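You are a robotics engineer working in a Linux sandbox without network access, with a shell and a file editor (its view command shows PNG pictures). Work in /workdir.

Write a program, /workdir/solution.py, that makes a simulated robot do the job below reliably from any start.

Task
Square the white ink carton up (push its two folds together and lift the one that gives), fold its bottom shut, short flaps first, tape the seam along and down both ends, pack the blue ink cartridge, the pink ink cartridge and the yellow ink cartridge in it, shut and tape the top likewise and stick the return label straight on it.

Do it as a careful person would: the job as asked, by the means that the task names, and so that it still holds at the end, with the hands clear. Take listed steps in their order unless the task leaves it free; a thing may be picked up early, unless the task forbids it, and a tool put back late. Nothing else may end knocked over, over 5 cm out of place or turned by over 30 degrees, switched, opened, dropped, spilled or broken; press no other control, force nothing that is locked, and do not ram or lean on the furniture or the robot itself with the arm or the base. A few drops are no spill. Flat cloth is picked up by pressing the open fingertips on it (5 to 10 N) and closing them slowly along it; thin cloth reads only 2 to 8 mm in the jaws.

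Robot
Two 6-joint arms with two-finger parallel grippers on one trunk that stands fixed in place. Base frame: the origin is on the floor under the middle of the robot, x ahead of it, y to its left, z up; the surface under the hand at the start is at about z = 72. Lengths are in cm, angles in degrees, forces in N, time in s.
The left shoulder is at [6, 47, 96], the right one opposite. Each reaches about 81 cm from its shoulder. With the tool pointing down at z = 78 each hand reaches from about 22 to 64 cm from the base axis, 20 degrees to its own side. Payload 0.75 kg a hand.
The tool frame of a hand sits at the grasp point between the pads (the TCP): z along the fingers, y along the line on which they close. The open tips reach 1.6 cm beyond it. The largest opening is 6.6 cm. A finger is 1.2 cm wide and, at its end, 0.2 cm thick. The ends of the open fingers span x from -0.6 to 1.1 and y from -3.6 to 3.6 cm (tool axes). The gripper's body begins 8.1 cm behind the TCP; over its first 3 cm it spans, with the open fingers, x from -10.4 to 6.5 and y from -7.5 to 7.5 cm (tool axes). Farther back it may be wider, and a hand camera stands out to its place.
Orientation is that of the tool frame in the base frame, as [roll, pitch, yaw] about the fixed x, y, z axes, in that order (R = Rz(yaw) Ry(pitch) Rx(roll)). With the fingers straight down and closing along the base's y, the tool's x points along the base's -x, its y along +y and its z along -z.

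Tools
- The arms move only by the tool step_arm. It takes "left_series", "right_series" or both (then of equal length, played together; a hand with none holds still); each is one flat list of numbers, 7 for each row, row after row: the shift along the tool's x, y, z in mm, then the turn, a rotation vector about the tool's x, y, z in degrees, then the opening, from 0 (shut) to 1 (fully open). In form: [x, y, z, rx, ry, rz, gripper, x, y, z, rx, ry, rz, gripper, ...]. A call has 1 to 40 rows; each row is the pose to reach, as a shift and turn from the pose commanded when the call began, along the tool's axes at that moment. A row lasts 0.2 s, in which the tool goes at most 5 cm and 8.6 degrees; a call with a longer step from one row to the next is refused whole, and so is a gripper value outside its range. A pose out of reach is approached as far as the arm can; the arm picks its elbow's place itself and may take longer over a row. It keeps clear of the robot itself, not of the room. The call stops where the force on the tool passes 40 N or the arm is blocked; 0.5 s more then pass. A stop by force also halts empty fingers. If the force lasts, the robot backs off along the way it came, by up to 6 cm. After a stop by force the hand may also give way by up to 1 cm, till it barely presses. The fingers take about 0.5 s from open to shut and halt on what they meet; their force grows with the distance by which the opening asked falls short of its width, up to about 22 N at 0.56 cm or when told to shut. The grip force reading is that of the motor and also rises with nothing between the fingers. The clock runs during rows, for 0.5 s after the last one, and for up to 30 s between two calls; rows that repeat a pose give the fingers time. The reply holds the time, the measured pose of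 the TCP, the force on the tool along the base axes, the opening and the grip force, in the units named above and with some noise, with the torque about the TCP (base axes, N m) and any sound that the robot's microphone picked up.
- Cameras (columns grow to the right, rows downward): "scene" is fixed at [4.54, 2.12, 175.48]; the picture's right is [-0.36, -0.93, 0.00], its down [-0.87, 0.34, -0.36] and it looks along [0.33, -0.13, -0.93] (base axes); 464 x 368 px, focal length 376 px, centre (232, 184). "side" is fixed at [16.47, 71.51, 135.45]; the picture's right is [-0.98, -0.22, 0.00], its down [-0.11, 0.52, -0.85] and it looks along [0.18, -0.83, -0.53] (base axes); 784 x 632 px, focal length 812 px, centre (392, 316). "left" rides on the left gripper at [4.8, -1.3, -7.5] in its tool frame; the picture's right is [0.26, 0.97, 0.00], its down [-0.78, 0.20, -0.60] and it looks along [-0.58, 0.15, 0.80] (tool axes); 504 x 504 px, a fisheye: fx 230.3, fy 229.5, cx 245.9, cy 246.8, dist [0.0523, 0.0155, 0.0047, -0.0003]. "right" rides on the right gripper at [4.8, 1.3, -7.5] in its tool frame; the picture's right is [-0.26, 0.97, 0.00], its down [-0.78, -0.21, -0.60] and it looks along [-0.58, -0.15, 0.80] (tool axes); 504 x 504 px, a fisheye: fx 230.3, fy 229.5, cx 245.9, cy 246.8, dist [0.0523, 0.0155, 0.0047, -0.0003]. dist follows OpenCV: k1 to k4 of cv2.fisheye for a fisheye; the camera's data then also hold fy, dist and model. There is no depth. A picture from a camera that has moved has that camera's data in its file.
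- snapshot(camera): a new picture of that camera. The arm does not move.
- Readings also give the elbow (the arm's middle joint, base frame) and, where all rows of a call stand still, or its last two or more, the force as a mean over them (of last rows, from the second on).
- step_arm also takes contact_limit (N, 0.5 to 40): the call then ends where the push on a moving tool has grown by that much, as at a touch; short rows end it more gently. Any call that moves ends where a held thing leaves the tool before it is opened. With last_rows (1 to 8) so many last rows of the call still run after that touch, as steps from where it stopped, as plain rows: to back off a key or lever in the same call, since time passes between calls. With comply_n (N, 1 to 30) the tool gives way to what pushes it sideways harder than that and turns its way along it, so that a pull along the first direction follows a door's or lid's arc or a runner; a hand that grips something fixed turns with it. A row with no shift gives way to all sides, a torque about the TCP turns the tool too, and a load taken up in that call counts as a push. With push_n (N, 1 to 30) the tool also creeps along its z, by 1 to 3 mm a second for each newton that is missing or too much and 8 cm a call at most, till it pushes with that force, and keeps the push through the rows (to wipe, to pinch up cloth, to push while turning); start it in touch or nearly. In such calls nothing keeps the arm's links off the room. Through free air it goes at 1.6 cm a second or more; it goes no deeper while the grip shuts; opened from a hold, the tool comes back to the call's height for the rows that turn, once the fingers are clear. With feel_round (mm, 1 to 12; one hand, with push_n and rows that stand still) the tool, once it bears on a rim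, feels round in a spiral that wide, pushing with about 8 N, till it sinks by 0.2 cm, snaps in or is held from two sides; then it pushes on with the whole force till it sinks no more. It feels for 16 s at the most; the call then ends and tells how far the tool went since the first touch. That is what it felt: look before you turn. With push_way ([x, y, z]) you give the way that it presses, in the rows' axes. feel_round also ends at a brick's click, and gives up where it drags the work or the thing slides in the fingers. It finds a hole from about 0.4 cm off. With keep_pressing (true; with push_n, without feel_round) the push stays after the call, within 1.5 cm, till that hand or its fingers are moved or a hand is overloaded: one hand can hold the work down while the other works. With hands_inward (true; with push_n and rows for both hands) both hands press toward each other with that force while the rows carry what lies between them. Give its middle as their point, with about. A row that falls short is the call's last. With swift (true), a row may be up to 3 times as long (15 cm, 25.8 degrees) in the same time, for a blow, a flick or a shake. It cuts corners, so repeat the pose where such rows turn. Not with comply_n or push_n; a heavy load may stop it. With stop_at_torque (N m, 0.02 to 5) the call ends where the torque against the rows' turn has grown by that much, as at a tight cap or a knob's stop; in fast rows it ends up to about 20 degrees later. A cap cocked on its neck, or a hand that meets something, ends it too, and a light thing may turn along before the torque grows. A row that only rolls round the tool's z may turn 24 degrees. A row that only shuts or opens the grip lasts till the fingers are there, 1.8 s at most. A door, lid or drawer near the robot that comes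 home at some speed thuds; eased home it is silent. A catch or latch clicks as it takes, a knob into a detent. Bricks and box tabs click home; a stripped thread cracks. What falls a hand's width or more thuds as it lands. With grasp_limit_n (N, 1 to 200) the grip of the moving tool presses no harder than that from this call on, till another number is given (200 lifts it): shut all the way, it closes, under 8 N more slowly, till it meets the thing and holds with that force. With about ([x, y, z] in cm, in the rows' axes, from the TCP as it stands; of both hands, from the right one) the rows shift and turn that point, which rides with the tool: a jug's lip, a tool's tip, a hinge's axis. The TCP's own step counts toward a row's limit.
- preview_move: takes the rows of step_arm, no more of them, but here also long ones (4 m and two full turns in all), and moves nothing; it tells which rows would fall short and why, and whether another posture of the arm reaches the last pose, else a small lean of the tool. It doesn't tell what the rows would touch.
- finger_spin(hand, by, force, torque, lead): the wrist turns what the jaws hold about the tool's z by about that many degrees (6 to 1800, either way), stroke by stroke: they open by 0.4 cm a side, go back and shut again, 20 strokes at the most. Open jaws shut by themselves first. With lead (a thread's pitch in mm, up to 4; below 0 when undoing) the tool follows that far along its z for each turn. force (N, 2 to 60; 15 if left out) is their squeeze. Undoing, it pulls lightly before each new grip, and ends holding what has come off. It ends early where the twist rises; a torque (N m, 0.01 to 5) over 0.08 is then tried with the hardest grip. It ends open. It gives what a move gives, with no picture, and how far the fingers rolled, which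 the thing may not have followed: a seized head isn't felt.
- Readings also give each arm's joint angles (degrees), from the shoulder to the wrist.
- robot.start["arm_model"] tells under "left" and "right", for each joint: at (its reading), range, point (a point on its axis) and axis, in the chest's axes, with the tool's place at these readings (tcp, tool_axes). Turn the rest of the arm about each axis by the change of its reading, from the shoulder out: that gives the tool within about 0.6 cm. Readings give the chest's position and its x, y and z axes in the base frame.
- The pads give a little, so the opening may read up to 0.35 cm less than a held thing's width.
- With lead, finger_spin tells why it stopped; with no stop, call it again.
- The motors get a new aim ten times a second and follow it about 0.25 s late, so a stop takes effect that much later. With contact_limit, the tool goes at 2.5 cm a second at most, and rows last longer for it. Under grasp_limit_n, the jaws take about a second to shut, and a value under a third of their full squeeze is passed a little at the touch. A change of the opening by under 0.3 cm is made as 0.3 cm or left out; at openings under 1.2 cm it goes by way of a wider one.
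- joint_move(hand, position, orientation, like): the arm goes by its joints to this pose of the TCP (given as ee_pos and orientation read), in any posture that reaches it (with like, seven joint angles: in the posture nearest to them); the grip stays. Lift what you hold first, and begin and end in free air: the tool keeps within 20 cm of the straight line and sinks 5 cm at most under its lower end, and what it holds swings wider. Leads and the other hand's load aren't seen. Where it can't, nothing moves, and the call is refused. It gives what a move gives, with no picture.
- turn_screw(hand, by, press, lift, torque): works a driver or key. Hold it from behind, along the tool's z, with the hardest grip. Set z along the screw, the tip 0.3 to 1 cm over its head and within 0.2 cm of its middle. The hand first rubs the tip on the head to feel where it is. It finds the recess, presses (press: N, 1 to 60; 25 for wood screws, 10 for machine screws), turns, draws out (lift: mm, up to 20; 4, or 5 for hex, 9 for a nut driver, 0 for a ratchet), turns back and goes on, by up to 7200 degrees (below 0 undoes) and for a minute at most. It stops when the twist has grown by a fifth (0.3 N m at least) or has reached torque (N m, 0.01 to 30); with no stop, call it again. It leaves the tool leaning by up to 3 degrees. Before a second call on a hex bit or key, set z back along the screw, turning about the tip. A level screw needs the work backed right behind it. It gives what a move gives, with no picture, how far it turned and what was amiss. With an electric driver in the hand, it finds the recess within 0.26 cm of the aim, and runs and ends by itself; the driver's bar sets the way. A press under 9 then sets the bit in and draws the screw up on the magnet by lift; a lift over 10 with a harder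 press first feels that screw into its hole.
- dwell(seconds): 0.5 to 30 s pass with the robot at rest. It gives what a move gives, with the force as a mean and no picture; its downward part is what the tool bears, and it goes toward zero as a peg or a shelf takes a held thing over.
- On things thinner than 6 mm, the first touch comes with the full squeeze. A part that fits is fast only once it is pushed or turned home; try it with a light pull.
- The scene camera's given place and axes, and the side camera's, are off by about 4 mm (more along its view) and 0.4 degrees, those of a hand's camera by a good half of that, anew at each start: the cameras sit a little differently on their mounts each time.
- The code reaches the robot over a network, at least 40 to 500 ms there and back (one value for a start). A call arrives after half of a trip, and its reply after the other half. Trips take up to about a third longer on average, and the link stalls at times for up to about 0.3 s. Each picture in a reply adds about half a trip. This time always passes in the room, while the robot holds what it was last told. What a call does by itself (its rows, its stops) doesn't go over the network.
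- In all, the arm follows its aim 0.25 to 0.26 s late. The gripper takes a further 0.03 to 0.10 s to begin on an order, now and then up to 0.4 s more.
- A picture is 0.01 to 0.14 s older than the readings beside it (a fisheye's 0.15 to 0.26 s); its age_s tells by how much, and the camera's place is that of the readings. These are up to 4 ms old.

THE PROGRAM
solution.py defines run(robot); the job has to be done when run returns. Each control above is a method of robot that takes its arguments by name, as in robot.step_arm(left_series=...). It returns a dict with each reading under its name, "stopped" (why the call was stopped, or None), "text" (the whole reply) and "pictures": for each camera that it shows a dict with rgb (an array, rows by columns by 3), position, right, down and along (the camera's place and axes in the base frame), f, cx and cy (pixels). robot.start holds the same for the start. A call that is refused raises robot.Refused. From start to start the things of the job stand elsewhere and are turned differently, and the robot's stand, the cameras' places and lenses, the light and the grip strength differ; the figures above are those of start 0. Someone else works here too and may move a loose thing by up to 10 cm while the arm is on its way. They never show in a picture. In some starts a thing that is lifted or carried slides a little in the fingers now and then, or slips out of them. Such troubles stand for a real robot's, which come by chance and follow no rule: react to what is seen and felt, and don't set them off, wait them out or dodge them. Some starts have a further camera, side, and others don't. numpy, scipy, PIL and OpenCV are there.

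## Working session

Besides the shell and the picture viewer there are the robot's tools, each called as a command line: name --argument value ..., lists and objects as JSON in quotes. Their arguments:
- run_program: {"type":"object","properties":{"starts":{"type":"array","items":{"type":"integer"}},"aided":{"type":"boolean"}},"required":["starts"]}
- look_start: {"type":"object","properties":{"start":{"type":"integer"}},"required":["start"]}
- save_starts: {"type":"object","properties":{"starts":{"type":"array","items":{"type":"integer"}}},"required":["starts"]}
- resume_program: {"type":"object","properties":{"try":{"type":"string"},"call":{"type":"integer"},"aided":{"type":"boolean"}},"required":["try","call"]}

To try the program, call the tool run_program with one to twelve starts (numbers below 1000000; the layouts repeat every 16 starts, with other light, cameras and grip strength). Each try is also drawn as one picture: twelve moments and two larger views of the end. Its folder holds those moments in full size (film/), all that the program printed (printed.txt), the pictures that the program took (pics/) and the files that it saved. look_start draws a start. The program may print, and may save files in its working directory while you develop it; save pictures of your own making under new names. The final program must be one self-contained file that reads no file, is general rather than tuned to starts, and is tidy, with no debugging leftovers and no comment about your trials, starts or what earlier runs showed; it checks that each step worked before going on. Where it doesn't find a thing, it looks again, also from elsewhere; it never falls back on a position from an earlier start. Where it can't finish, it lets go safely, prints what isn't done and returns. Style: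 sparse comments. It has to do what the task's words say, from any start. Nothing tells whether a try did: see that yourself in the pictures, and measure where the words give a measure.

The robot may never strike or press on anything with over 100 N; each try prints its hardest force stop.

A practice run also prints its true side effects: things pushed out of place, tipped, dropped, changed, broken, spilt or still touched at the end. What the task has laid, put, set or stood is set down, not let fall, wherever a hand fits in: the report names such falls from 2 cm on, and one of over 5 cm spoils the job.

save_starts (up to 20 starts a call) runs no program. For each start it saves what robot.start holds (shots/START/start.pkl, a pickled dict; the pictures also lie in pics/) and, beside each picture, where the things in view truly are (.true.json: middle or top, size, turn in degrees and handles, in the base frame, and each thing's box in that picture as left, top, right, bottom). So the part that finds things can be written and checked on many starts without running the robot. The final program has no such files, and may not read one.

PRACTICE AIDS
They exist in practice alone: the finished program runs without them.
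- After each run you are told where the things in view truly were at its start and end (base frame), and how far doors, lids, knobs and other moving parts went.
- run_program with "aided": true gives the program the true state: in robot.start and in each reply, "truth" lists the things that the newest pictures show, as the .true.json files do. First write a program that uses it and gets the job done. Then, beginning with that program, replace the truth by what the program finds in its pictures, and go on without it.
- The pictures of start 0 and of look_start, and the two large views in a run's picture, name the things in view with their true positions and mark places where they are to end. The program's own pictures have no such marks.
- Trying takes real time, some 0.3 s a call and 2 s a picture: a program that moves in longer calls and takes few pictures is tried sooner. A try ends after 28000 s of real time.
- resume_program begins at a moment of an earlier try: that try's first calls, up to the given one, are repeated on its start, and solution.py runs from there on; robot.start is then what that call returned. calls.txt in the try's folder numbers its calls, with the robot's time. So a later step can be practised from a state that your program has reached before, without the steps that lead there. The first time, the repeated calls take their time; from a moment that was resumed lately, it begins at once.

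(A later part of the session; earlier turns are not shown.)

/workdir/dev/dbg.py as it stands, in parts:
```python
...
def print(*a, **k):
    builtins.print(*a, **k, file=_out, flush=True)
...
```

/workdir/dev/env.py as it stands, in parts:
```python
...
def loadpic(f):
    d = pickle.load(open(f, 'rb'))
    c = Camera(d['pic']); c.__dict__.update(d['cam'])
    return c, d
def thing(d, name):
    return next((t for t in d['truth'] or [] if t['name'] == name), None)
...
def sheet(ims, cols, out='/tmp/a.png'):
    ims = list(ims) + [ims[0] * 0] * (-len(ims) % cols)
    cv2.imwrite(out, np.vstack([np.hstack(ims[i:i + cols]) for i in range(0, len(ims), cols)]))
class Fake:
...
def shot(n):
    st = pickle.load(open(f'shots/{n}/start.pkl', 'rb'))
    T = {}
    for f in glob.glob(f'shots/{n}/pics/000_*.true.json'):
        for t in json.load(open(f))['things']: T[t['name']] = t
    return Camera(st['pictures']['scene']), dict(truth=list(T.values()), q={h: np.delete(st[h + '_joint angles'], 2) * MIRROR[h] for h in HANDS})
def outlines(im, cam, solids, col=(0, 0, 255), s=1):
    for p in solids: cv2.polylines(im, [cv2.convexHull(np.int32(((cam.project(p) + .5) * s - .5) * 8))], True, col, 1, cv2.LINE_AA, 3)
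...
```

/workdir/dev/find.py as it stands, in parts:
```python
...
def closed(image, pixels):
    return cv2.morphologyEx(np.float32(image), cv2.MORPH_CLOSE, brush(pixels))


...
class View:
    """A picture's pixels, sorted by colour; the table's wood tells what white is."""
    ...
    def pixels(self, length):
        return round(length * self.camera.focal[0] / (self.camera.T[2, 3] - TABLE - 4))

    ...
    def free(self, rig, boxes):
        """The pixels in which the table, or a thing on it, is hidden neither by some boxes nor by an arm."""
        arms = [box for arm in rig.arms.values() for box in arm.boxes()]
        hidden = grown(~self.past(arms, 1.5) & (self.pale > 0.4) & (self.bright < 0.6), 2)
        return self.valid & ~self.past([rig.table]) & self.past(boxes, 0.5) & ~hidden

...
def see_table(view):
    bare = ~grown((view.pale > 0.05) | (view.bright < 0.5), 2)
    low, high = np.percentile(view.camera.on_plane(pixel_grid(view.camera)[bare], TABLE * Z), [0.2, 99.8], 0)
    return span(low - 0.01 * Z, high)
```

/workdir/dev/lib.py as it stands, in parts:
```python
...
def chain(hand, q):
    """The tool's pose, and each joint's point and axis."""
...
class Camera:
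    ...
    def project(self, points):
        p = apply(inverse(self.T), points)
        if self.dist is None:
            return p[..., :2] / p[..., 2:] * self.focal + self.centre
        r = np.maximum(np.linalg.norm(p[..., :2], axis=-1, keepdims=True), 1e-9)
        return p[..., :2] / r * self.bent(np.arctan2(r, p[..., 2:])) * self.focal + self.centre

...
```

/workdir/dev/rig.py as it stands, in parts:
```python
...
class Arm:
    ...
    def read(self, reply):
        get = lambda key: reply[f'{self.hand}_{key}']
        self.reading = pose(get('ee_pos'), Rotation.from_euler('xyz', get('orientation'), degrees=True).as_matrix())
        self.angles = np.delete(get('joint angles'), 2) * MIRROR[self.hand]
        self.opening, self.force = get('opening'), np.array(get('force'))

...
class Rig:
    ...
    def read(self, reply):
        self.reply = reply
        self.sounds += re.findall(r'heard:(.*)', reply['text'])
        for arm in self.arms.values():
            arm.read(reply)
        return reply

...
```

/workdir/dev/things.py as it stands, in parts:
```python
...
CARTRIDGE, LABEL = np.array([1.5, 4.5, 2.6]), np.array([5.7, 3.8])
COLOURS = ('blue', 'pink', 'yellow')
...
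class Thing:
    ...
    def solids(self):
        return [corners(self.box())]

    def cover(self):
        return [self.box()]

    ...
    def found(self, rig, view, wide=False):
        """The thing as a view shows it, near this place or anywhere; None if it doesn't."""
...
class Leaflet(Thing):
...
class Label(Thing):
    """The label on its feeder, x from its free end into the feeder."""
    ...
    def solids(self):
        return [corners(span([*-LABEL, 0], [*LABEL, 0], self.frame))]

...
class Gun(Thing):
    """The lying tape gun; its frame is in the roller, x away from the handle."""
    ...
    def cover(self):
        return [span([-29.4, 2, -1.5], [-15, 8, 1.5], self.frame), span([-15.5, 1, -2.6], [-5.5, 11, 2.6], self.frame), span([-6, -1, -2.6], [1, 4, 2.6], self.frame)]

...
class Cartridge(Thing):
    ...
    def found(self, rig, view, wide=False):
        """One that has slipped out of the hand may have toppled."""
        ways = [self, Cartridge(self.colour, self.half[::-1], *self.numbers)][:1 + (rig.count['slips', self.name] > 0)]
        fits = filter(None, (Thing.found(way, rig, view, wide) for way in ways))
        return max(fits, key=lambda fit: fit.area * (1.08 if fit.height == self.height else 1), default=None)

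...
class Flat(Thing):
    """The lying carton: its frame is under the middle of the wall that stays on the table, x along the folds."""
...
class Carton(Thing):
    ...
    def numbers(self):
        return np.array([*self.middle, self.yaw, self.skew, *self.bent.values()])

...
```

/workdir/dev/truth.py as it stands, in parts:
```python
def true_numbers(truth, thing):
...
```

View /tmp/a.png

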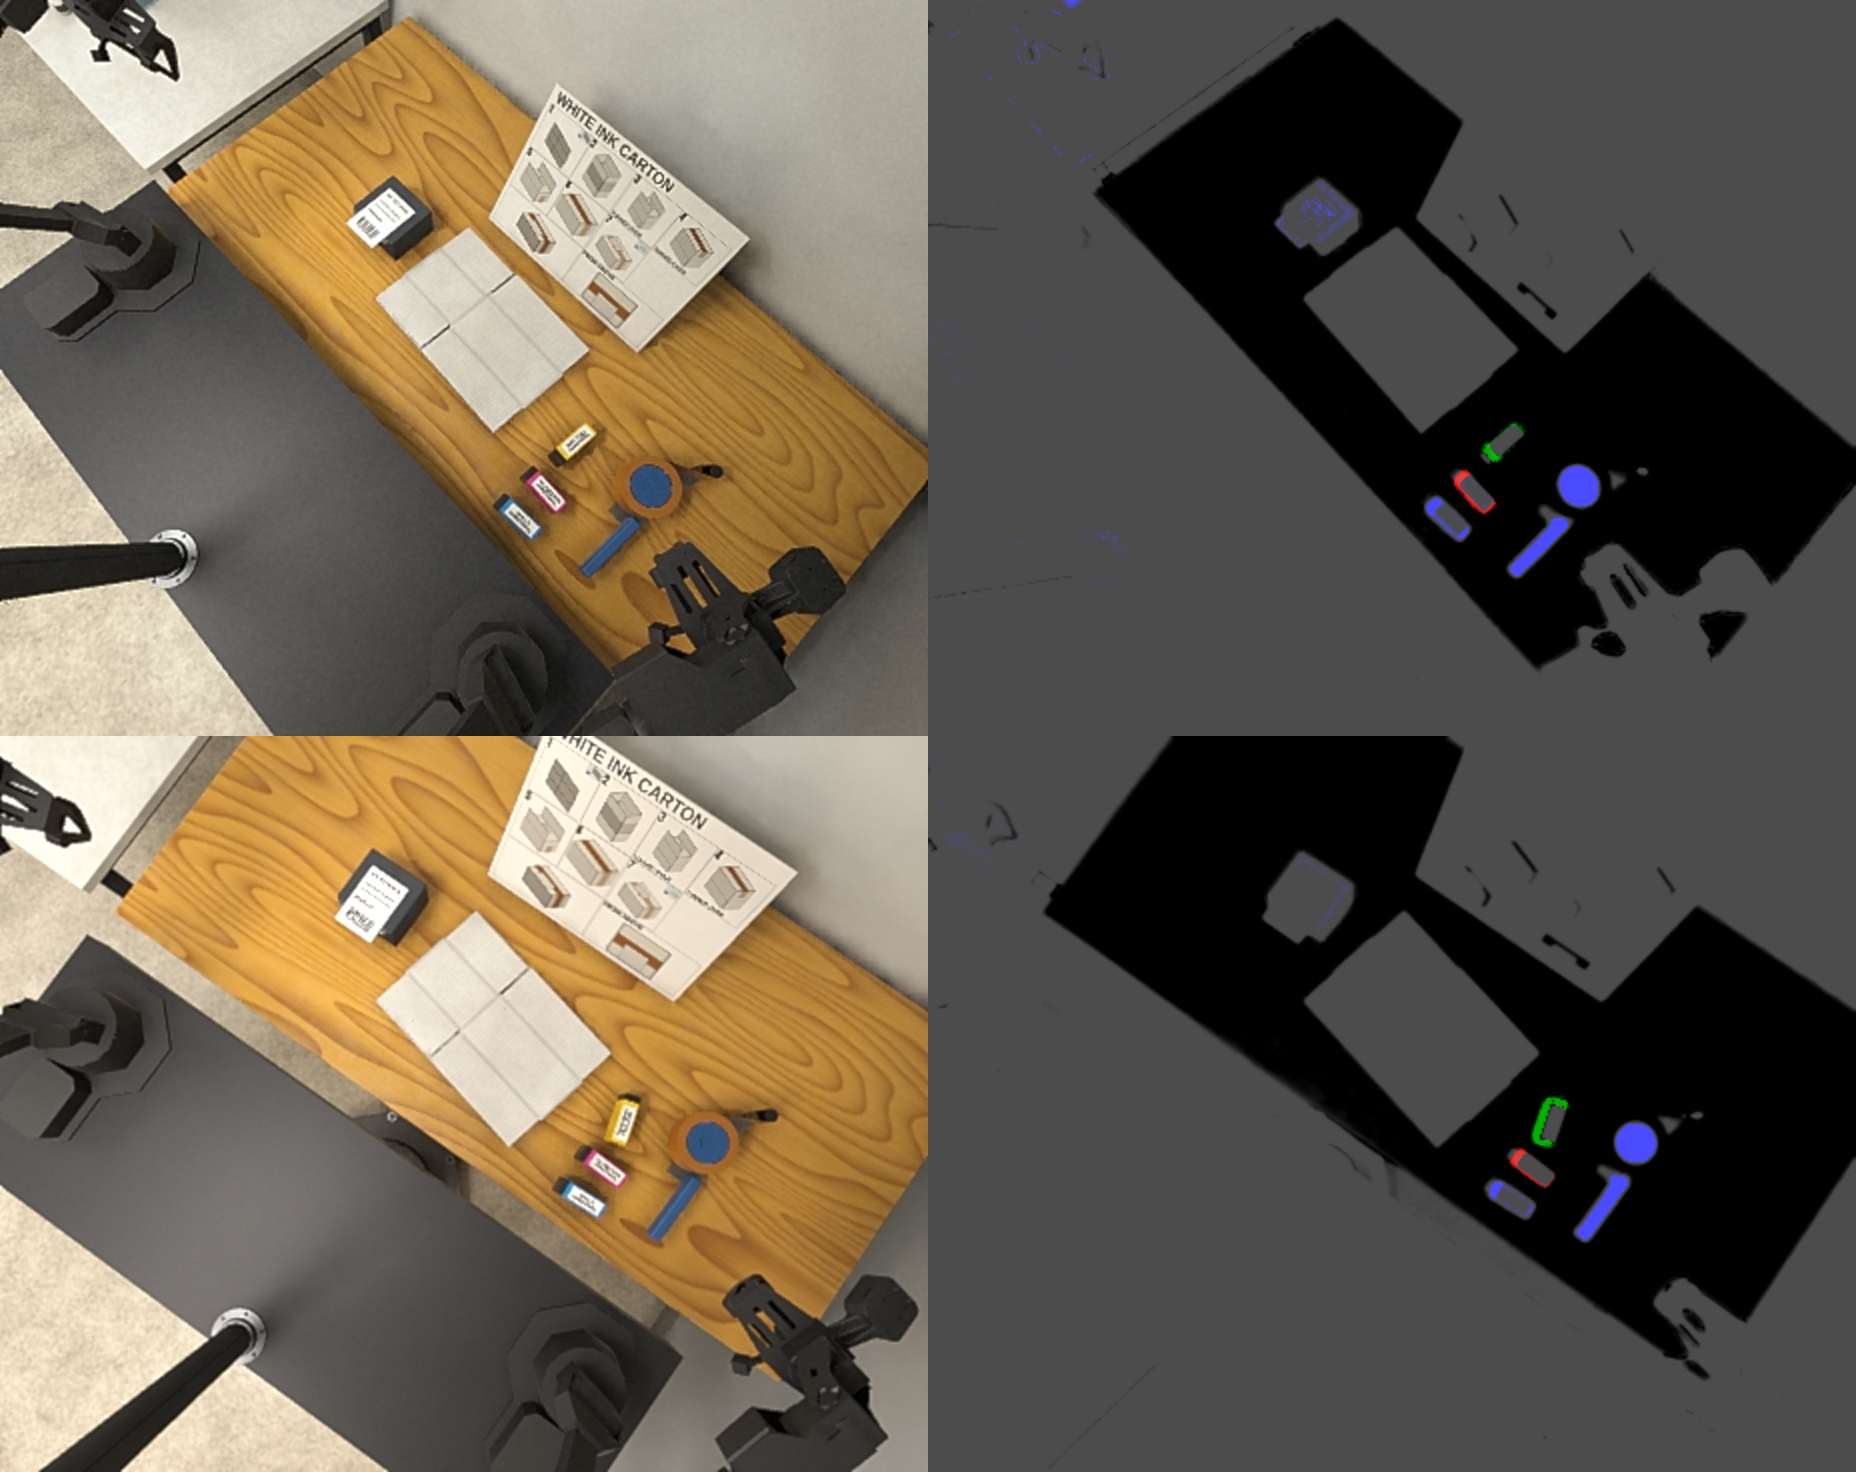

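```bash
cd /workdir; cat > dev/sv.py <<'E'
exec(open('/workdir/dev/env.py').read())
def test(f, show=False):
    c,d=loadpic(f)
    rig=Fake(d['q']); rig.count=collections.Counter()
    for h,a in rig.arms.items(): a.reading=chain(h,a.angles)[0]
    view=View(c); rig.table=see_table(view); out=[]
    for guess in first_guesses():
        t=guess.found(rig,view,wide=True)
        if not t: out.append('!!! %s %.2f'%(guess.name,rig.fitted)); continue
        rig.things[guess.name]=t
        x=true_numbers(d['truth'],t)
        if x is None: out.append('%s q%.2f %s'%(t.name[:4],t.quality,t.numbers.round(0)))
        else:
            e=t.numbers-x
            out.append('%s%s q%.2f %.1f/%.0f'%('!!! ' if np.linalg.norm(e[:2])>1.3 or abs(e[2])>6 else '',t.name[:4],t.quality,np.linalg.norm(e[:2]),e[2]))
    print(f.split('/')[1],' | '.join(out),flush=True)
    return rig,view,d
if 'first_guesses' not in globals():
    first_guesses=lambda:(Leaflet(95, 0, 0), Flat(45,0,0), Label(50, 30, 0), Gun(60, -40, 0), *[Cartridge(colour, CARTRIDGE, 45, -25, 0) for colour in COLOURS])
if __name__=='__main__':
    for f in sys.argv[1:]: test(f)
E
cat > /tmp/v2.py <<'E'
__name__='x'
exec(open('/workdir/dev/sv.py').read())
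rig,view,d=test('runs/086_start19/p028_scene.pkl')
print(rig.table)
g=Cartridge('blue',CARTRIDGE,45,-25,0)
known = view.free(rig, [box for name in set(g.hiders) & set(rig.things) - {g.name} for box in rig.things[name].cover()])
seen=closed(g.seen(view)*known,view.pixels(g.marks/2))
im=np.dstack([seen,known*0.5,view.pale*0.3])
t=thing(d,'blue ink cartridge'); print(t)
im=cv2.resize(np.uint8(im*255),None,fx=3,fy=3)
outlines(im,view.camera,Cartridge('blue',CARTRIDGE,*t['centre'][:2],t['yaw']).solids(),s=3)
cv2.imwrite('/tmp/a.png',im)
E
python3 /tmp/v2.py
```

```text
086_start19 leaf q0.91 [69. -8. -1.] | cart q0.96 [ 47.   3. -13.  10.] | labe q1.02 0.5/-2 | gun q0.79 0.6/-1 | !!! blue cartridge 0.23 | pink q0.63 0.5/-1 | yell q0.91 0.7/-2
(array([[ 1.  ,  0.  ,  0.  , 58.27],
       [ 0.  ,  1.  ,  0.  , -8.  ],
       [ 0.  ,  0.  ,  1.  , 72.  ],
       [ 0.  ,  0.  ,  0.  ,  1.  ]]), array([34.5 , 73.25,  0.01]))
{'name': 'blue ink cartridge', 'centre': [29.3, -34.0, 74.6], 'size': [3.0, 9.0, 5.2], 'yaw': 3.0, 'tilt': 0, 'foot_top_z': [72.0, 77.2]}
```

View /tmp/a.png

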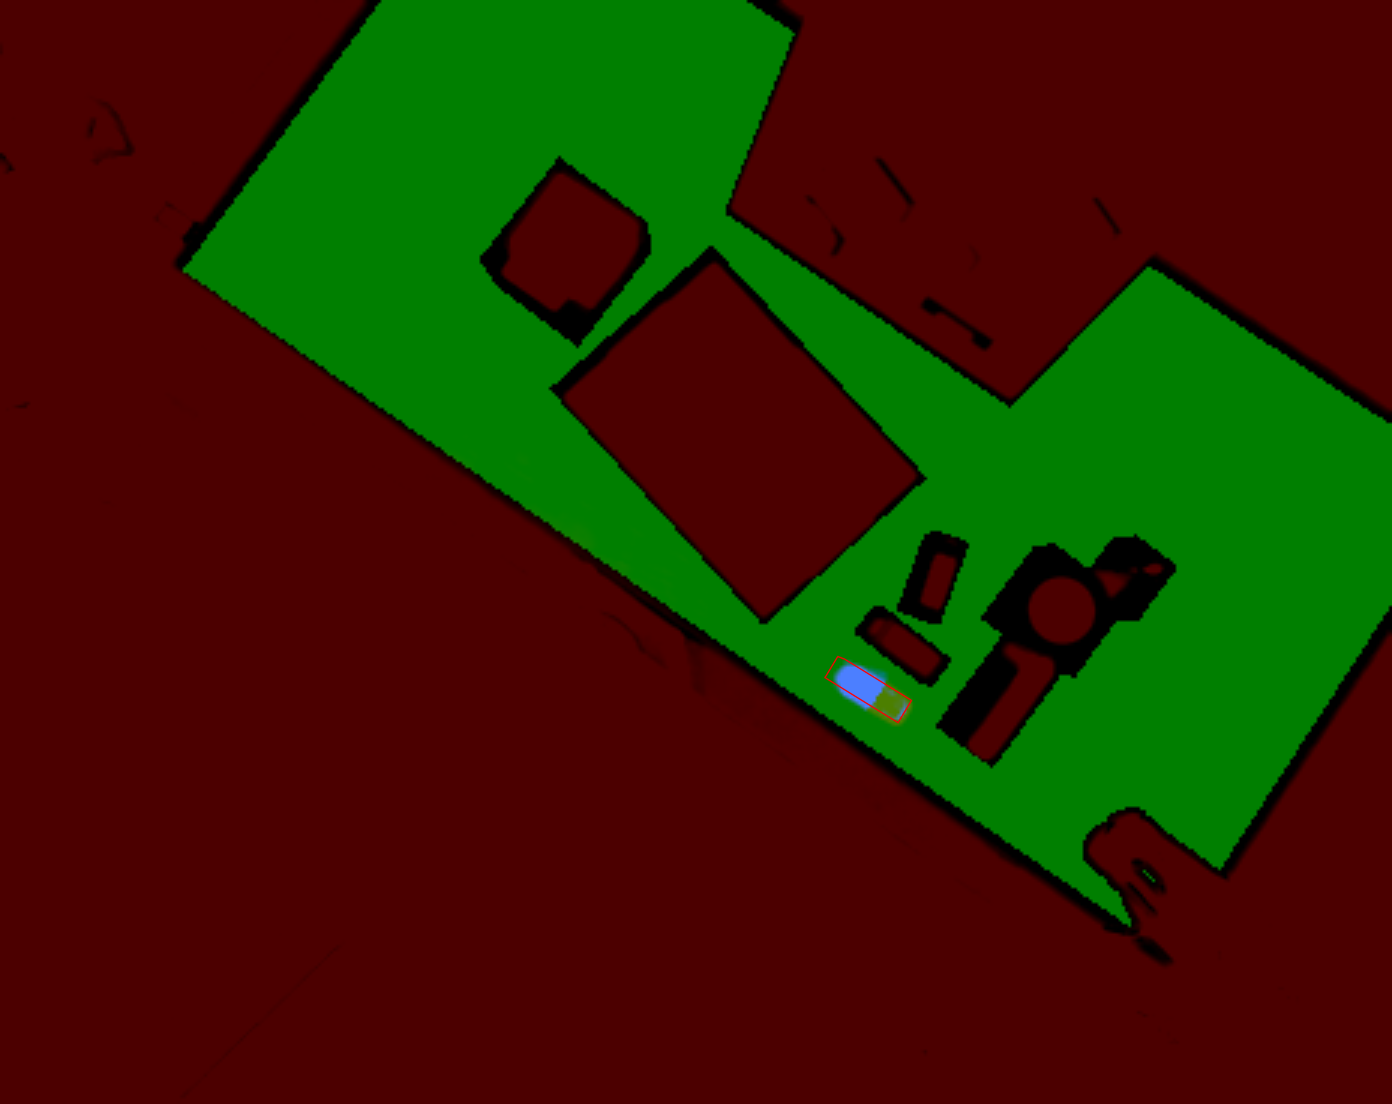

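```bash
cd /workdir; ls runs/*/p028_scene.pkl | tail -40 > /tmp/list; time (cat /tmp/list | xargs -P2 -n20 python3 dev/sv.py 2>&1 | sed -E 's/leaf q[0-9.]+ \[[^]]*\] \| cart q[0-9.]+ \[[^]]*\] \| //' | sort | cut -c1-170)
```

```text
076_start9 labe q1.01 0.6/2 | gun q0.82 [ 76. -51. 357.] | blue q0.87 0.5/0 | pink q0.83 0.5/2 | yell q0.86 0.6/-2
077_start0 labe q1.00 0.1/-1 | gun q0.87 0.1/0 | blue q0.96 0.2/-0 | pink q0.80 0.1/-1 | yell q0.90 0.3/-1
077_start2 labe q1.00 0.6/-1 | gun q0.83 0.5/0 | blue q1.01 0.5/-2 | pink q0.80 0.6/-1 | yell q0.77 0.9/-0
077_start5 labe q1.01 0.2/-1 | gun q0.86 0.2/0 | blue q0.92 0.5/-1 | pink q0.79 0.4/1 | yell q0.88 0.6/-1
077_start9 labe q1.00 0.6/3 | gun q0.81 [ 76. -51. 357.] | blue q0.87 0.5/1 | pink q0.83 0.6/2 | yell q0.86 0.7/-2
078_start0 labe q1.00 0.2/-0 | gun q0.87 0.1/0 | blue q0.96 0.2/-0 | pink q0.80 0.1/-2 | yell q0.91 0.3/-1
078_start2 labe q1.00 0.6/-1 | gun q0.83 0.4/0 | blue q1.01 0.4/-2 | pink q0.79 0.5/-1 | yell q0.76 0.9/-0
078_start9 labe q1.00 0.6/3 | gun q0.82 [ 76. -51.  -3.] | blue q0.87 0.5/0 | pink q0.83 0.5/1 | yell q0.86 0.6/-2
082_start0 labe q1.00 0.1/-1 | gun q0.87 0.3/1 | blue q0.96 0.2/-0 | pink q0.79 0.2/-1 | yell q0.90 0.3/-1
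082_start1 labe q1.02 0.3/0 | gun q0.84 [ 77. -50.   4.] | blue q1.03 0.9/-3 | pink q0.80 0.7/2 | yell q0.89 0.5/2
082_start10 labe q1.00 0.2/-1 | gun q0.80 [ 73. -55.   2.] | blue q0.85 0.6/0 | pink q0.80 0.5/2 | yell q0.92 0.2/0
082_start12 labe q1.00 0.6/-1 | gun q0.86 0.3/0 | blue q0.98 0.5/-1 | pink q0.81 0.4/-1 | yell q0.73 0.8/-0
082_start3 labe q1.00 0.4/-2 | gun q0.83 0.5/-0 | blue q0.92 0.7/0 | pink q0.76 0.5/0 | yell q0.89 0.5/-2
082_start6 labe q0.99 0.4/-0 | gun q0.89 0.5/-0 | blue q0.99 0.7/-2 | pink q0.82 0.8/-5 | yell q0.94 0.6/-0
082_start7 labe q0.99 0.8/-0 | gun q0.80 0.7/1 | blue q0.96 0.9/-1 | pink q0.78 1.0/-1 | yell q0.88 0.7/1
082_start9 labe q1.00 0.6/3 | gun q0.82 [ 76. -51. 357.] | blue q0.87 0.5/0 | pink q0.83 0.5/2 | yell q0.86 0.6/-2
085_start0 labe q1.00 0.1/-1 | gun q0.87 0.1/0 | blue q0.96 0.2/-0 | pink q0.79 0.1/-1 | yell q0.91 0.3/-1
085_start1 labe q1.02 0.3/-1 | gun q0.83 [ 77. -50.   4.] | blue q1.03 1.0/-3 | pink q0.80 0.7/-0 | yell q0.89 0.6/2
085_start10 labe q1.00 0.2/-1 | gun q0.81 [ 73. -55.   3.] | blue q0.85 0.6/1 | pink q0.80 0.5/2 | yell q0.92 0.2/0
085_start12 labe q1.00 0.7/-2 | gun q0.85 0.2/0 | blue q0.98 0.5/-0 | pink q0.81 0.4/-0 | yell q0.71 0.7/1
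085_start13 labe q1.00 0.3/-0 | gun q0.83 1.0/1 | blue q0.94 0.5/0 | pink q0.72 0.6/1 | yell q0.91 0.4/-0
085_start2 labe q1.00 0.6/-1 | gun q0.83 0.4/0 | blue q1.01 0.5/-2 | pink q0.79 0.5/-1 | yell q0.76 0.9/-0
085_start3 labe q1.00 0.4/-2 | gun q0.83 0.4/-0 | blue q0.92 0.7/0 | pink q0.76 0.5/-1 | yell q0.89 0.5/-2
085_start4 labe q1.02 0.5/-2 | gun q0.84 0.9/1 | blue q1.07 0.6/-1 | pink q0.84 0.5/-0 | yell q0.80 1.0/2
085_start5 labe q1.01 0.2/-2 | gun q0.86 0.2/0 | blue q0.92 0.5/-1 | pink q0.79 0.4/1 | yell q0.88 0.6/-1
085_start6 labe q0.99 0.4/-0 | gun q0.89 0.5/-0 | blue q0.99 0.7/-2 | pink q0.82 0.9/-4 | yell q0.94 0.6/0
085_start7 labe q0.99 0.9/-0 | gun q0.80 0.8/0 | blue q0.95 0.9/-1 | pink q0.78 1.1/-1 | yell q0.88 0.8/1
085_start9 labe q1.00 0.6/3 | gun q0.82 [ 76. -51. 357.] | blue q0.87 0.5/1 | pink q0.83 0.5/1 | yell q0.86 0.6/-2
086_start0 labe q1.00 0.2/-1 | gun q0.87 0.2/1 | blue q0.97 0.2/1 | pink q0.79 0.2/-2 | yell q0.91 0.3/-2
086_start17 labe q0.99 0.6/0 | gun q0.85 [ 77. -50.   4.] | blue q1.01 1.2/-6 | !!! pink q0.93 0.6/7 | yell q0.81 0.8/2
086_start19 labe q1.02 0.5/-2 | gun q0.79 0.6/-1 | !!! blue cartridge 0.23 | pink q0.63 0.5/-1 | yell q0.91 0.7/-2
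086_start20 labe q1.02 0.3/-1 | gun q0.84 0.9/1 | blue q0.97 0.8/-0 | pink q0.78 0.7/1 | yell q0.78 1.0/2
086_start21 labe q1.00 0.2/-1 | gun q0.88 0.2/0 | blue q0.97 0.5/0 | pink q0.80 0.4/1 | yell q0.92 0.5/-1
086_start23 labe q1.00 0.6/0 | gun q0.88 0.9/0 | blue q0.98 0.8/-1 | pink q0.74 0.6/-1 | !!! yell q0.64 0.3/6
086_start24 labe q1.01 1.2/-1 | !!! gun q0.87 1.5/-1 | !!! blue q0.89 1.3/-2 | pink q0.77 1.3/0 | yell q0.82 1.3/1
086_start25 labe q0.99 0.5/-0 | gun q0.88 [ 76. -51. 357.] | blue q0.92 0.4/0 | pink q0.79 0.5/-1 | yell q0.87 0.5/-2
086_start26 labe q1.01 0.3/-1 | gun q0.88 [ 73. -55.   2.] | blue q0.94 0.6/2 | pink q0.90 0.7/4 | yell q0.85 0.3/-1
086_start27 labe q1.02 0.5/-4 | gun q0.82 0.1/0 | blue q1.04 0.4/-1 | pink q0.76 0.3/-1 | yell q0.86 0.5/-2
086_start30 labe q1.04 0.5/-2 | gun q0.82 1.2/1 | blue q1.00 1.0/-1 | pink q0.77 1.0/0 | !!! yellow cartridge 0.33
086_start31 labe q1.01 0.3/2 | gun q0.82 [ 70. -53. 360.] | blue q0.88 0.8/-2 | pink q0.77 0.5/1 | yell q0.91 0.4/-0
real	1m9.918s
user	2m14.268s
sys	0m3.414s
```

save_starts --starts '[32,33,34,35,36,37,38,39,40,41,42,43,44,45,46,47,48,49,50,51]'

```text
shots/32: start.pkl, pics/000_scene.true.json, pics/000_right.true.json, pics/000_left.true.json, pics/000_side.true.json
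shots/33: start.pkl, pics/000_scene.true.json, pics/000_right.true.json, pics/000_left.true.json, pics/000_side.true.json
shots/34: start.pkl, pics/000_scene.true.json, pics/000_right.true.json, pics/000_left.true.json, pics/000_side.true.json
shots/35: start.pkl, pics/000_scene.true.json, pics/000_right.true.json, pics/000_left.true.json, pics/000_side.true.json
shots/36: start.pkl, pics/000_scene.true.json, pics/000_right.true.json, pics/000_left.true.json, pics/000_side.true.json
shots/37: start.pkl, pics/000_scene.true.json, pics/000_right.true.json, pics/000_left.true.json, pics/000_side.true.json
shots/38: start.pkl, pics/000_scene.true.json, pics/000_right.true.json, pics/000_left.true.json, pics/000_side.true.json
shots/39: start.pkl, pics/000_scene.true.json, pics/000_right.true.json, pics/000_left.true.json, pics/000_side.true.json
shots/40: start.pkl, pics/000_scene.true.json, pics/000_right.true.json, pics/000_left.true.json, pics/000_side.true.json
shots/41: start.pkl, pics/000_scene.true.json, pics/000_right.true.json, pics/000_left.true.json, pics/000_side.true.json
shots/42: start.pkl, pics/000_scene.true.json, pics/000_right.true.json, pics/000_left.true.json, pics/000_side.true.json
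shots/43: start.pkl, pics/000_scene.true.json, pics/000_right.true.json, pics/000_left.true.json, pics/000_side.true.json
shots/44: start.pkl, pics/000_scene.true.json, pics/000_right.true.json, pics/000_left.true.json, pics/000_side.true.json
shots/45: start.pkl, pics/000_scene.true.json, pics/000_right.true.json, pics/000_left.true.json, pics/000_side.true.json
shots/46: start.pkl, pics/000_scene.true.json, pics/000_right.true.json, pics/000_left.true.json, pics/000_side.true.json
shots/47: start.pkl, pics/000_scene.true.json, pics/000_right.true.json, pics/000_left.true.json, pics/000_side.true.json
shots/48: start.pkl, pics/000_scene.true.json, pics/000_right.true.json, pics/000_left.true.json, pics/000_side.true.json
shots/49: start.pkl, pics/000_scene.true.json, pics/000_right.true.json, pics/000_left.true.json, pics/000_side.true.json
shots/50: start.pkl, pics/000_scene.true.json, pics/000_right.true.json, pics/000_left.true.json, pics/000_side.true.json
shots/51: start.pkl, pics/000_scene.true.json, pics/000_right.true.json, pics/000_left.true.json, pics/000_side.true.json
```

save_starts --starts '[52,53,54,55,56,57,58,59,60,61,62,63,64,65,66,67,68,69,70,71]'

```text
shots/52: start.pkl, pics/000_scene.true.json, pics/000_right.true.json, pics/000_left.true.json, pics/000_side.true.json
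shots/53: start.pkl, pics/000_scene.true.json, pics/000_right.true.json, pics/000_left.true.json, pics/000_side.true.json
shots/54: start.pkl, pics/000_scene.true.json, pics/000_right.true.json, pics/000_left.true.json, pics/000_side.true.json
shots/55: start.pkl, pics/000_scene.true.json, pics/000_right.true.json, pics/000_left.true.json, pics/000_side.true.json
shots/56: start.pkl, pics/000_scene.true.json, pics/000_right.true.json, pics/000_left.true.json, pics/000_side.true.json
shots/57: start.pkl, pics/000_scene.true.json, pics/000_right.true.json, pics/000_left.true.json, pics/000_side.true.json
shots/58: start.pkl, pics/000_scene.true.json, pics/000_right.true.json, pics/000_left.true.json, pics/000_side.true.json
shots/59: start.pkl, pics/000_scene.true.json, pics/000_right.true.json, pics/000_left.true.json, pics/000_side.true.json
shots/60: start.pkl, pics/000_scene.true.json, pics/000_right.true.json, pics/000_left.true.json, pics/000_side.true.json
shots/61: start.pkl, pics/000_scene.true.json, pics/000_right.true.json, pics/000_left.true.json, pics/000_side.true.json
shots/62: start.pkl, pics/000_scene.true.json, pics/000_right.true.json, pics/000_left.true.json, pics/000_side.true.json
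shots/63: start.pkl, pics/000_scene.true.json, pics/000_right.true.json, pics/000_left.true.json, pics/000_side.true.json
shots/64: start.pkl, pics/000_scene.true.json, pics/000_right.true.json, pics/000_left.true.json, pics/000_side.true.json
shots/65: start.pkl, pics/000_scene.true.json, pics/000_right.true.json, pics/000_left.true.json, pics/000_side.true.json
shots/66: start.pkl, pics/000_scene.true.json, pics/000_right.true.json, pics/000_left.true.json, pics/000_side.true.json
shots/67: start.pkl, pics/000_scene.true.json, pics/000_right.true.json, pics/000_left.true.json, pics/000_side.true.json
shots/68: start.pkl, pics/000_scene.true.json, pics/000_right.true.json, pics/000_left.true.json, pics/000_side.true.json
shots/69: start.pkl, pics/000_scene.true.json, pics/000_right.true.json, pics/000_left.true.json, pics/000_side.true.json
shots/70: start.pkl, pics/000_scene.true.json, pics/000_right.true.json, pics/000_left.true.json, pics/000_side.true.json
shots/71: start.pkl, pics/000_scene.true.json, pics/000_right.true.json, pics/000_left.true.json, pics/000_side.true.json
```

```bash
cd /workdir; cat > /tmp/v3.py <<'E'
exec(open('/workdir/dev/env.py').read())
ims=[]
for n in range(32,72):
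    c,d=shot(n)
    P=c.project(np.array([[44,-35,74.]]))[0].astype(int)
    im=np.pad(c.rgb,((80,80),(80,80),(0,0)))[P[1]:P[1]+160,P[0]:P[0]+160,::-1]
    im=cv2.resize(im,None,fx=1.5,fy=1.5); cv2.putText(im,str(n),(3,15),0,0.5,(0,255,0))
    ims.append(im)
sheet(ims,8)
E
python3 /tmp/v3.py
```

```text
(no output)
```

View /tmp/a.png

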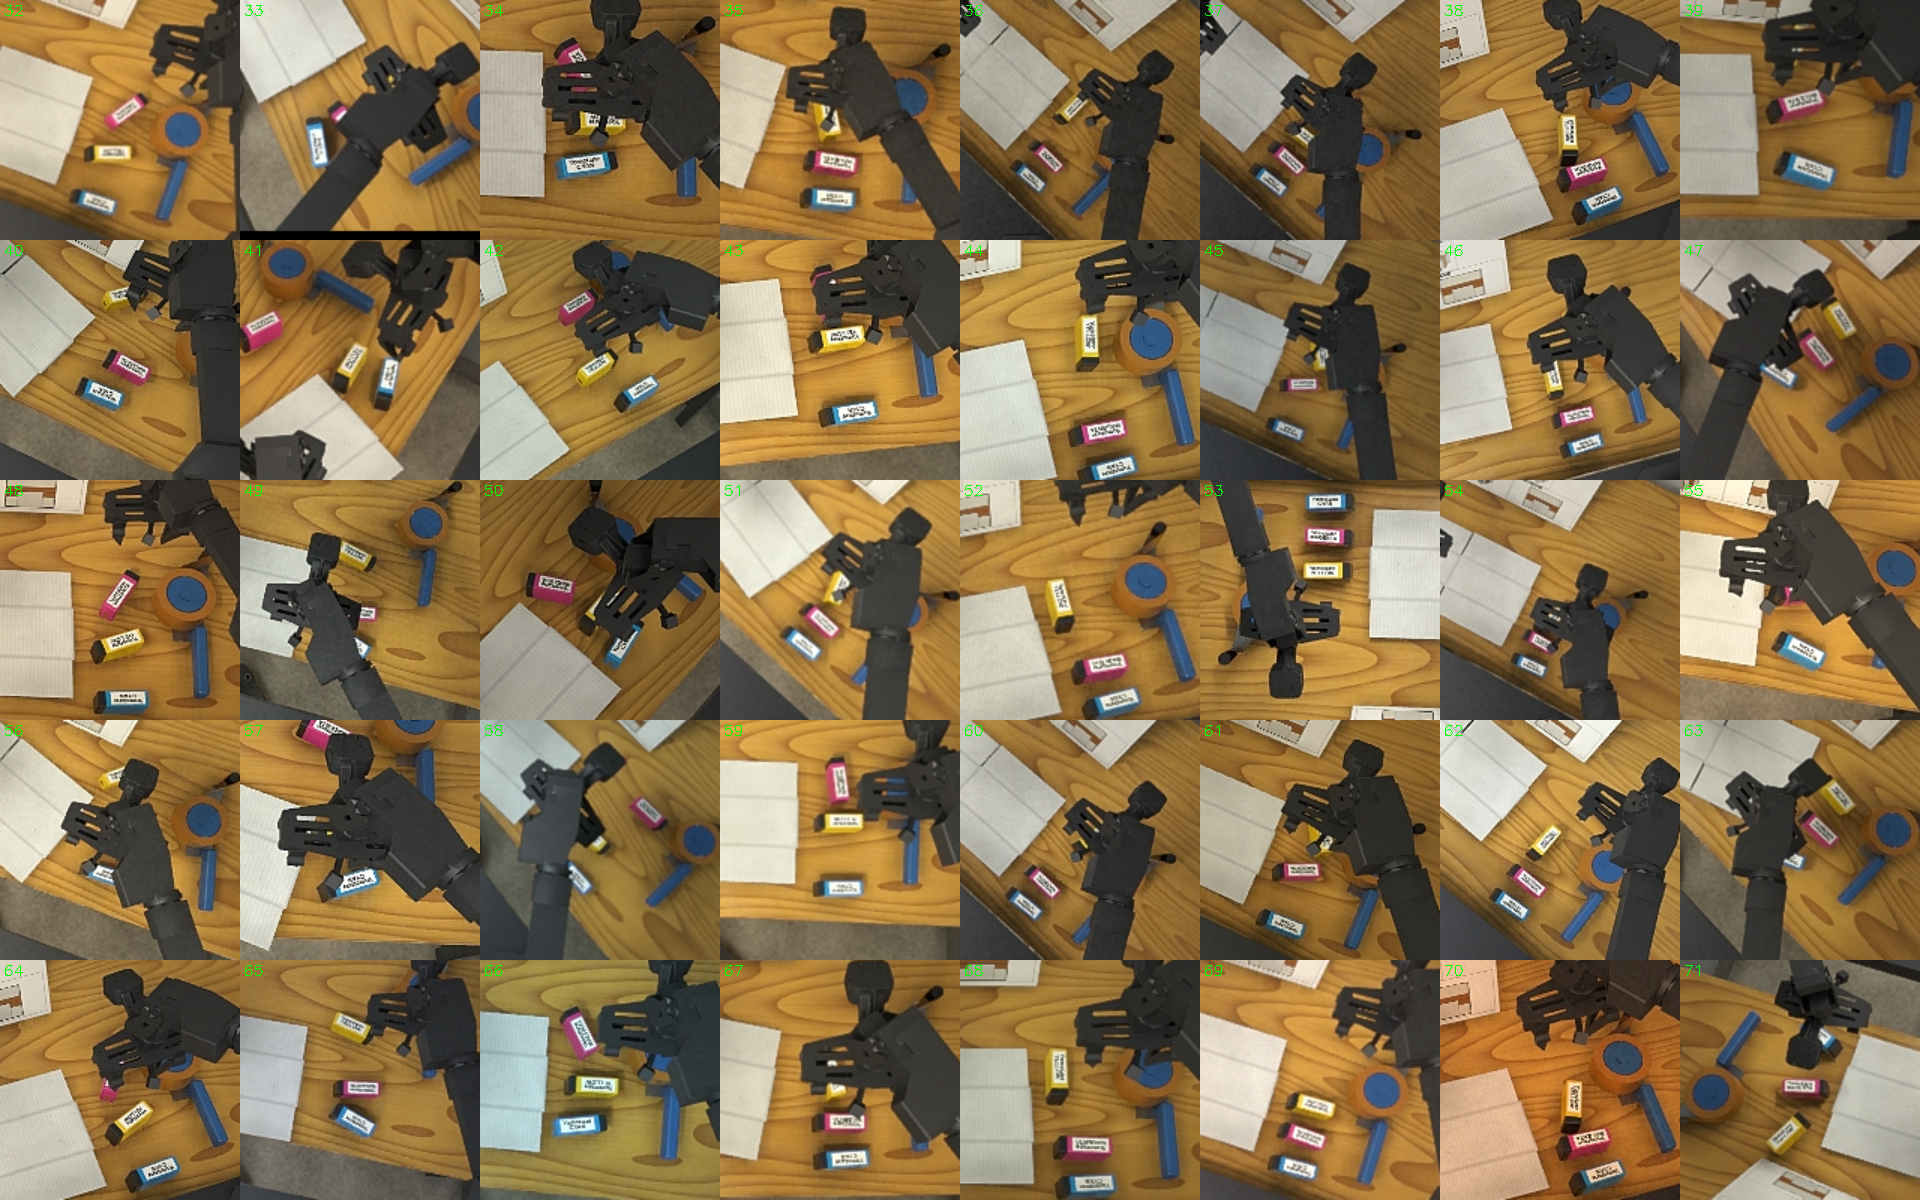

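```bash
cd /workdir; cat > /tmp/v4.py <<'E'
exec(open('/workdir/dev/env.py').read())
L=[]
for n in [*range(16),*range(32,72)]:
    c,d=shot(n)
    L.append('%d: %s tilt %.0f f%.0f %s'%(n,c.T[:3,3].round(0).astype(int),math.degrees(math.acos(-c.T[2,2])),c.focal[0],'' if c.dist is None else 'FISH'))
for i in range(0,len(L),4): print(' | '.join(L[i:i+4]))
ims=[]
for n in (53,71,41,50,66,70,58,49,47,63,33,42):
    c,d=shot(n)
    im=cv2.resize(c.rgb[...,::-1],(464,368)); cv2.putText(im,str(n),(3,15),0,0.5,(0,255,0)); ims.append(im)
sheet(ims,4)
E
python3 /tmp/v4.py
```

```text
0: [  5   2 175] tilt 21 f376  | 1: [ 29 -31 178] tilt 21 f344  | 2: [ 28 -12 176] tilt 7 f363  | 3: [  9 -16 175] tilt 15 f321 
4: [ 21 -25 177] tilt 12 f284  | 5: [ -6  -3 209] tilt 18 f506  | 6: [ 18  10 178] tilt 15 f399  | 7: [ -5  -9 209] tilt 21 f506 
8: [  8  -8 176] tilt 21 f372  | 9: [ 15 -16 173] tilt 17 f350  | 10: [  7  -2 176] tilt 20 f388  | 11: [ 31  -6 179] tilt 4 f330 
12: [  5 -19 211] tilt 11 f464  | 13: [ -4   7 209] tilt 20 f506  | 14: [  5 -33 209] tilt 16 f437  | 15: [ 11 -13 174] tilt 16 f408 
32: [ 13 -14 178] tilt 9 f322  | 33: [ 32 -32 179] tilt 19 f340  | 34: [ 18  -5 173] tilt 13 f410  | 35: [  2  -8 210] tilt 15 f506 
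36: [ 20 -11 179] tilt 7 f268  | 37: [ 22 -10 179] tilt 4 f286  | 38: [-16   9 205] tilt 26 f506  | 39: [ 10  -5 177] tilt 19 f422 
40: [  9 -23 175] tilt 23 f328  | 41: [ 24  22 173] tilt 19 f385  | 42: [ 12  10 177] tilt 19 f345  | 43: [ 25  -4 178] tilt 11 f401 
44: [ 21  -3 179] tilt 8 f403  | 45: [ 20 -16 178] tilt 10 f269  | 46: [ 22 -13 179] tilt 5 f311  | 47: [ 24 -35 173] tilt 20 f299 
48: [-15  -6 206] tilt 21 f506  | 49: [ 26 -18 181] tilt 11 f307  | 50: [ 26   4 175] tilt 13 f383  | 51: [ 16 -16 176] tilt 11 f295 
52: [  0  -1 174] tilt 22 f401  | 53: [ 40 -13 214] tilt 3 f476  | 54: [ 21 -17 178] tilt 11 f250  | 55: [ 10 -10 177] tilt 19 f372 
56: [ 24 -11 181] tilt 11 f321  | 57: [ 15  -5 175] tilt 15 f410  | 58: [ 22 -25 178] tilt 15 f277  | 59: [ 26  -9 178] tilt 6 f344 
60: [ 21 -23 177] tilt 10 f283  | 61: [  5 -15 175] tilt 14 f325  | 62: [ 16 -21 177] tilt 11 f288  | 63: [ 25 -25 176] tilt 13 f302 
64: [  2   1 175] tilt 22 f383  | 65: [ 20 -13 180] tilt 13 f336  | 66: [ 24 -12 175] tilt 8 f370  | 67: [ 21  -5 179] tilt 8 f381 
68: [  2  -6 175] tilt 17 f406  | 69: [ 12 -11 178] tilt 9 f332  | 70: [ -2   0 173] tilt 24 f390  | 71: [ 69   2 214] tilt 13 f462 
```

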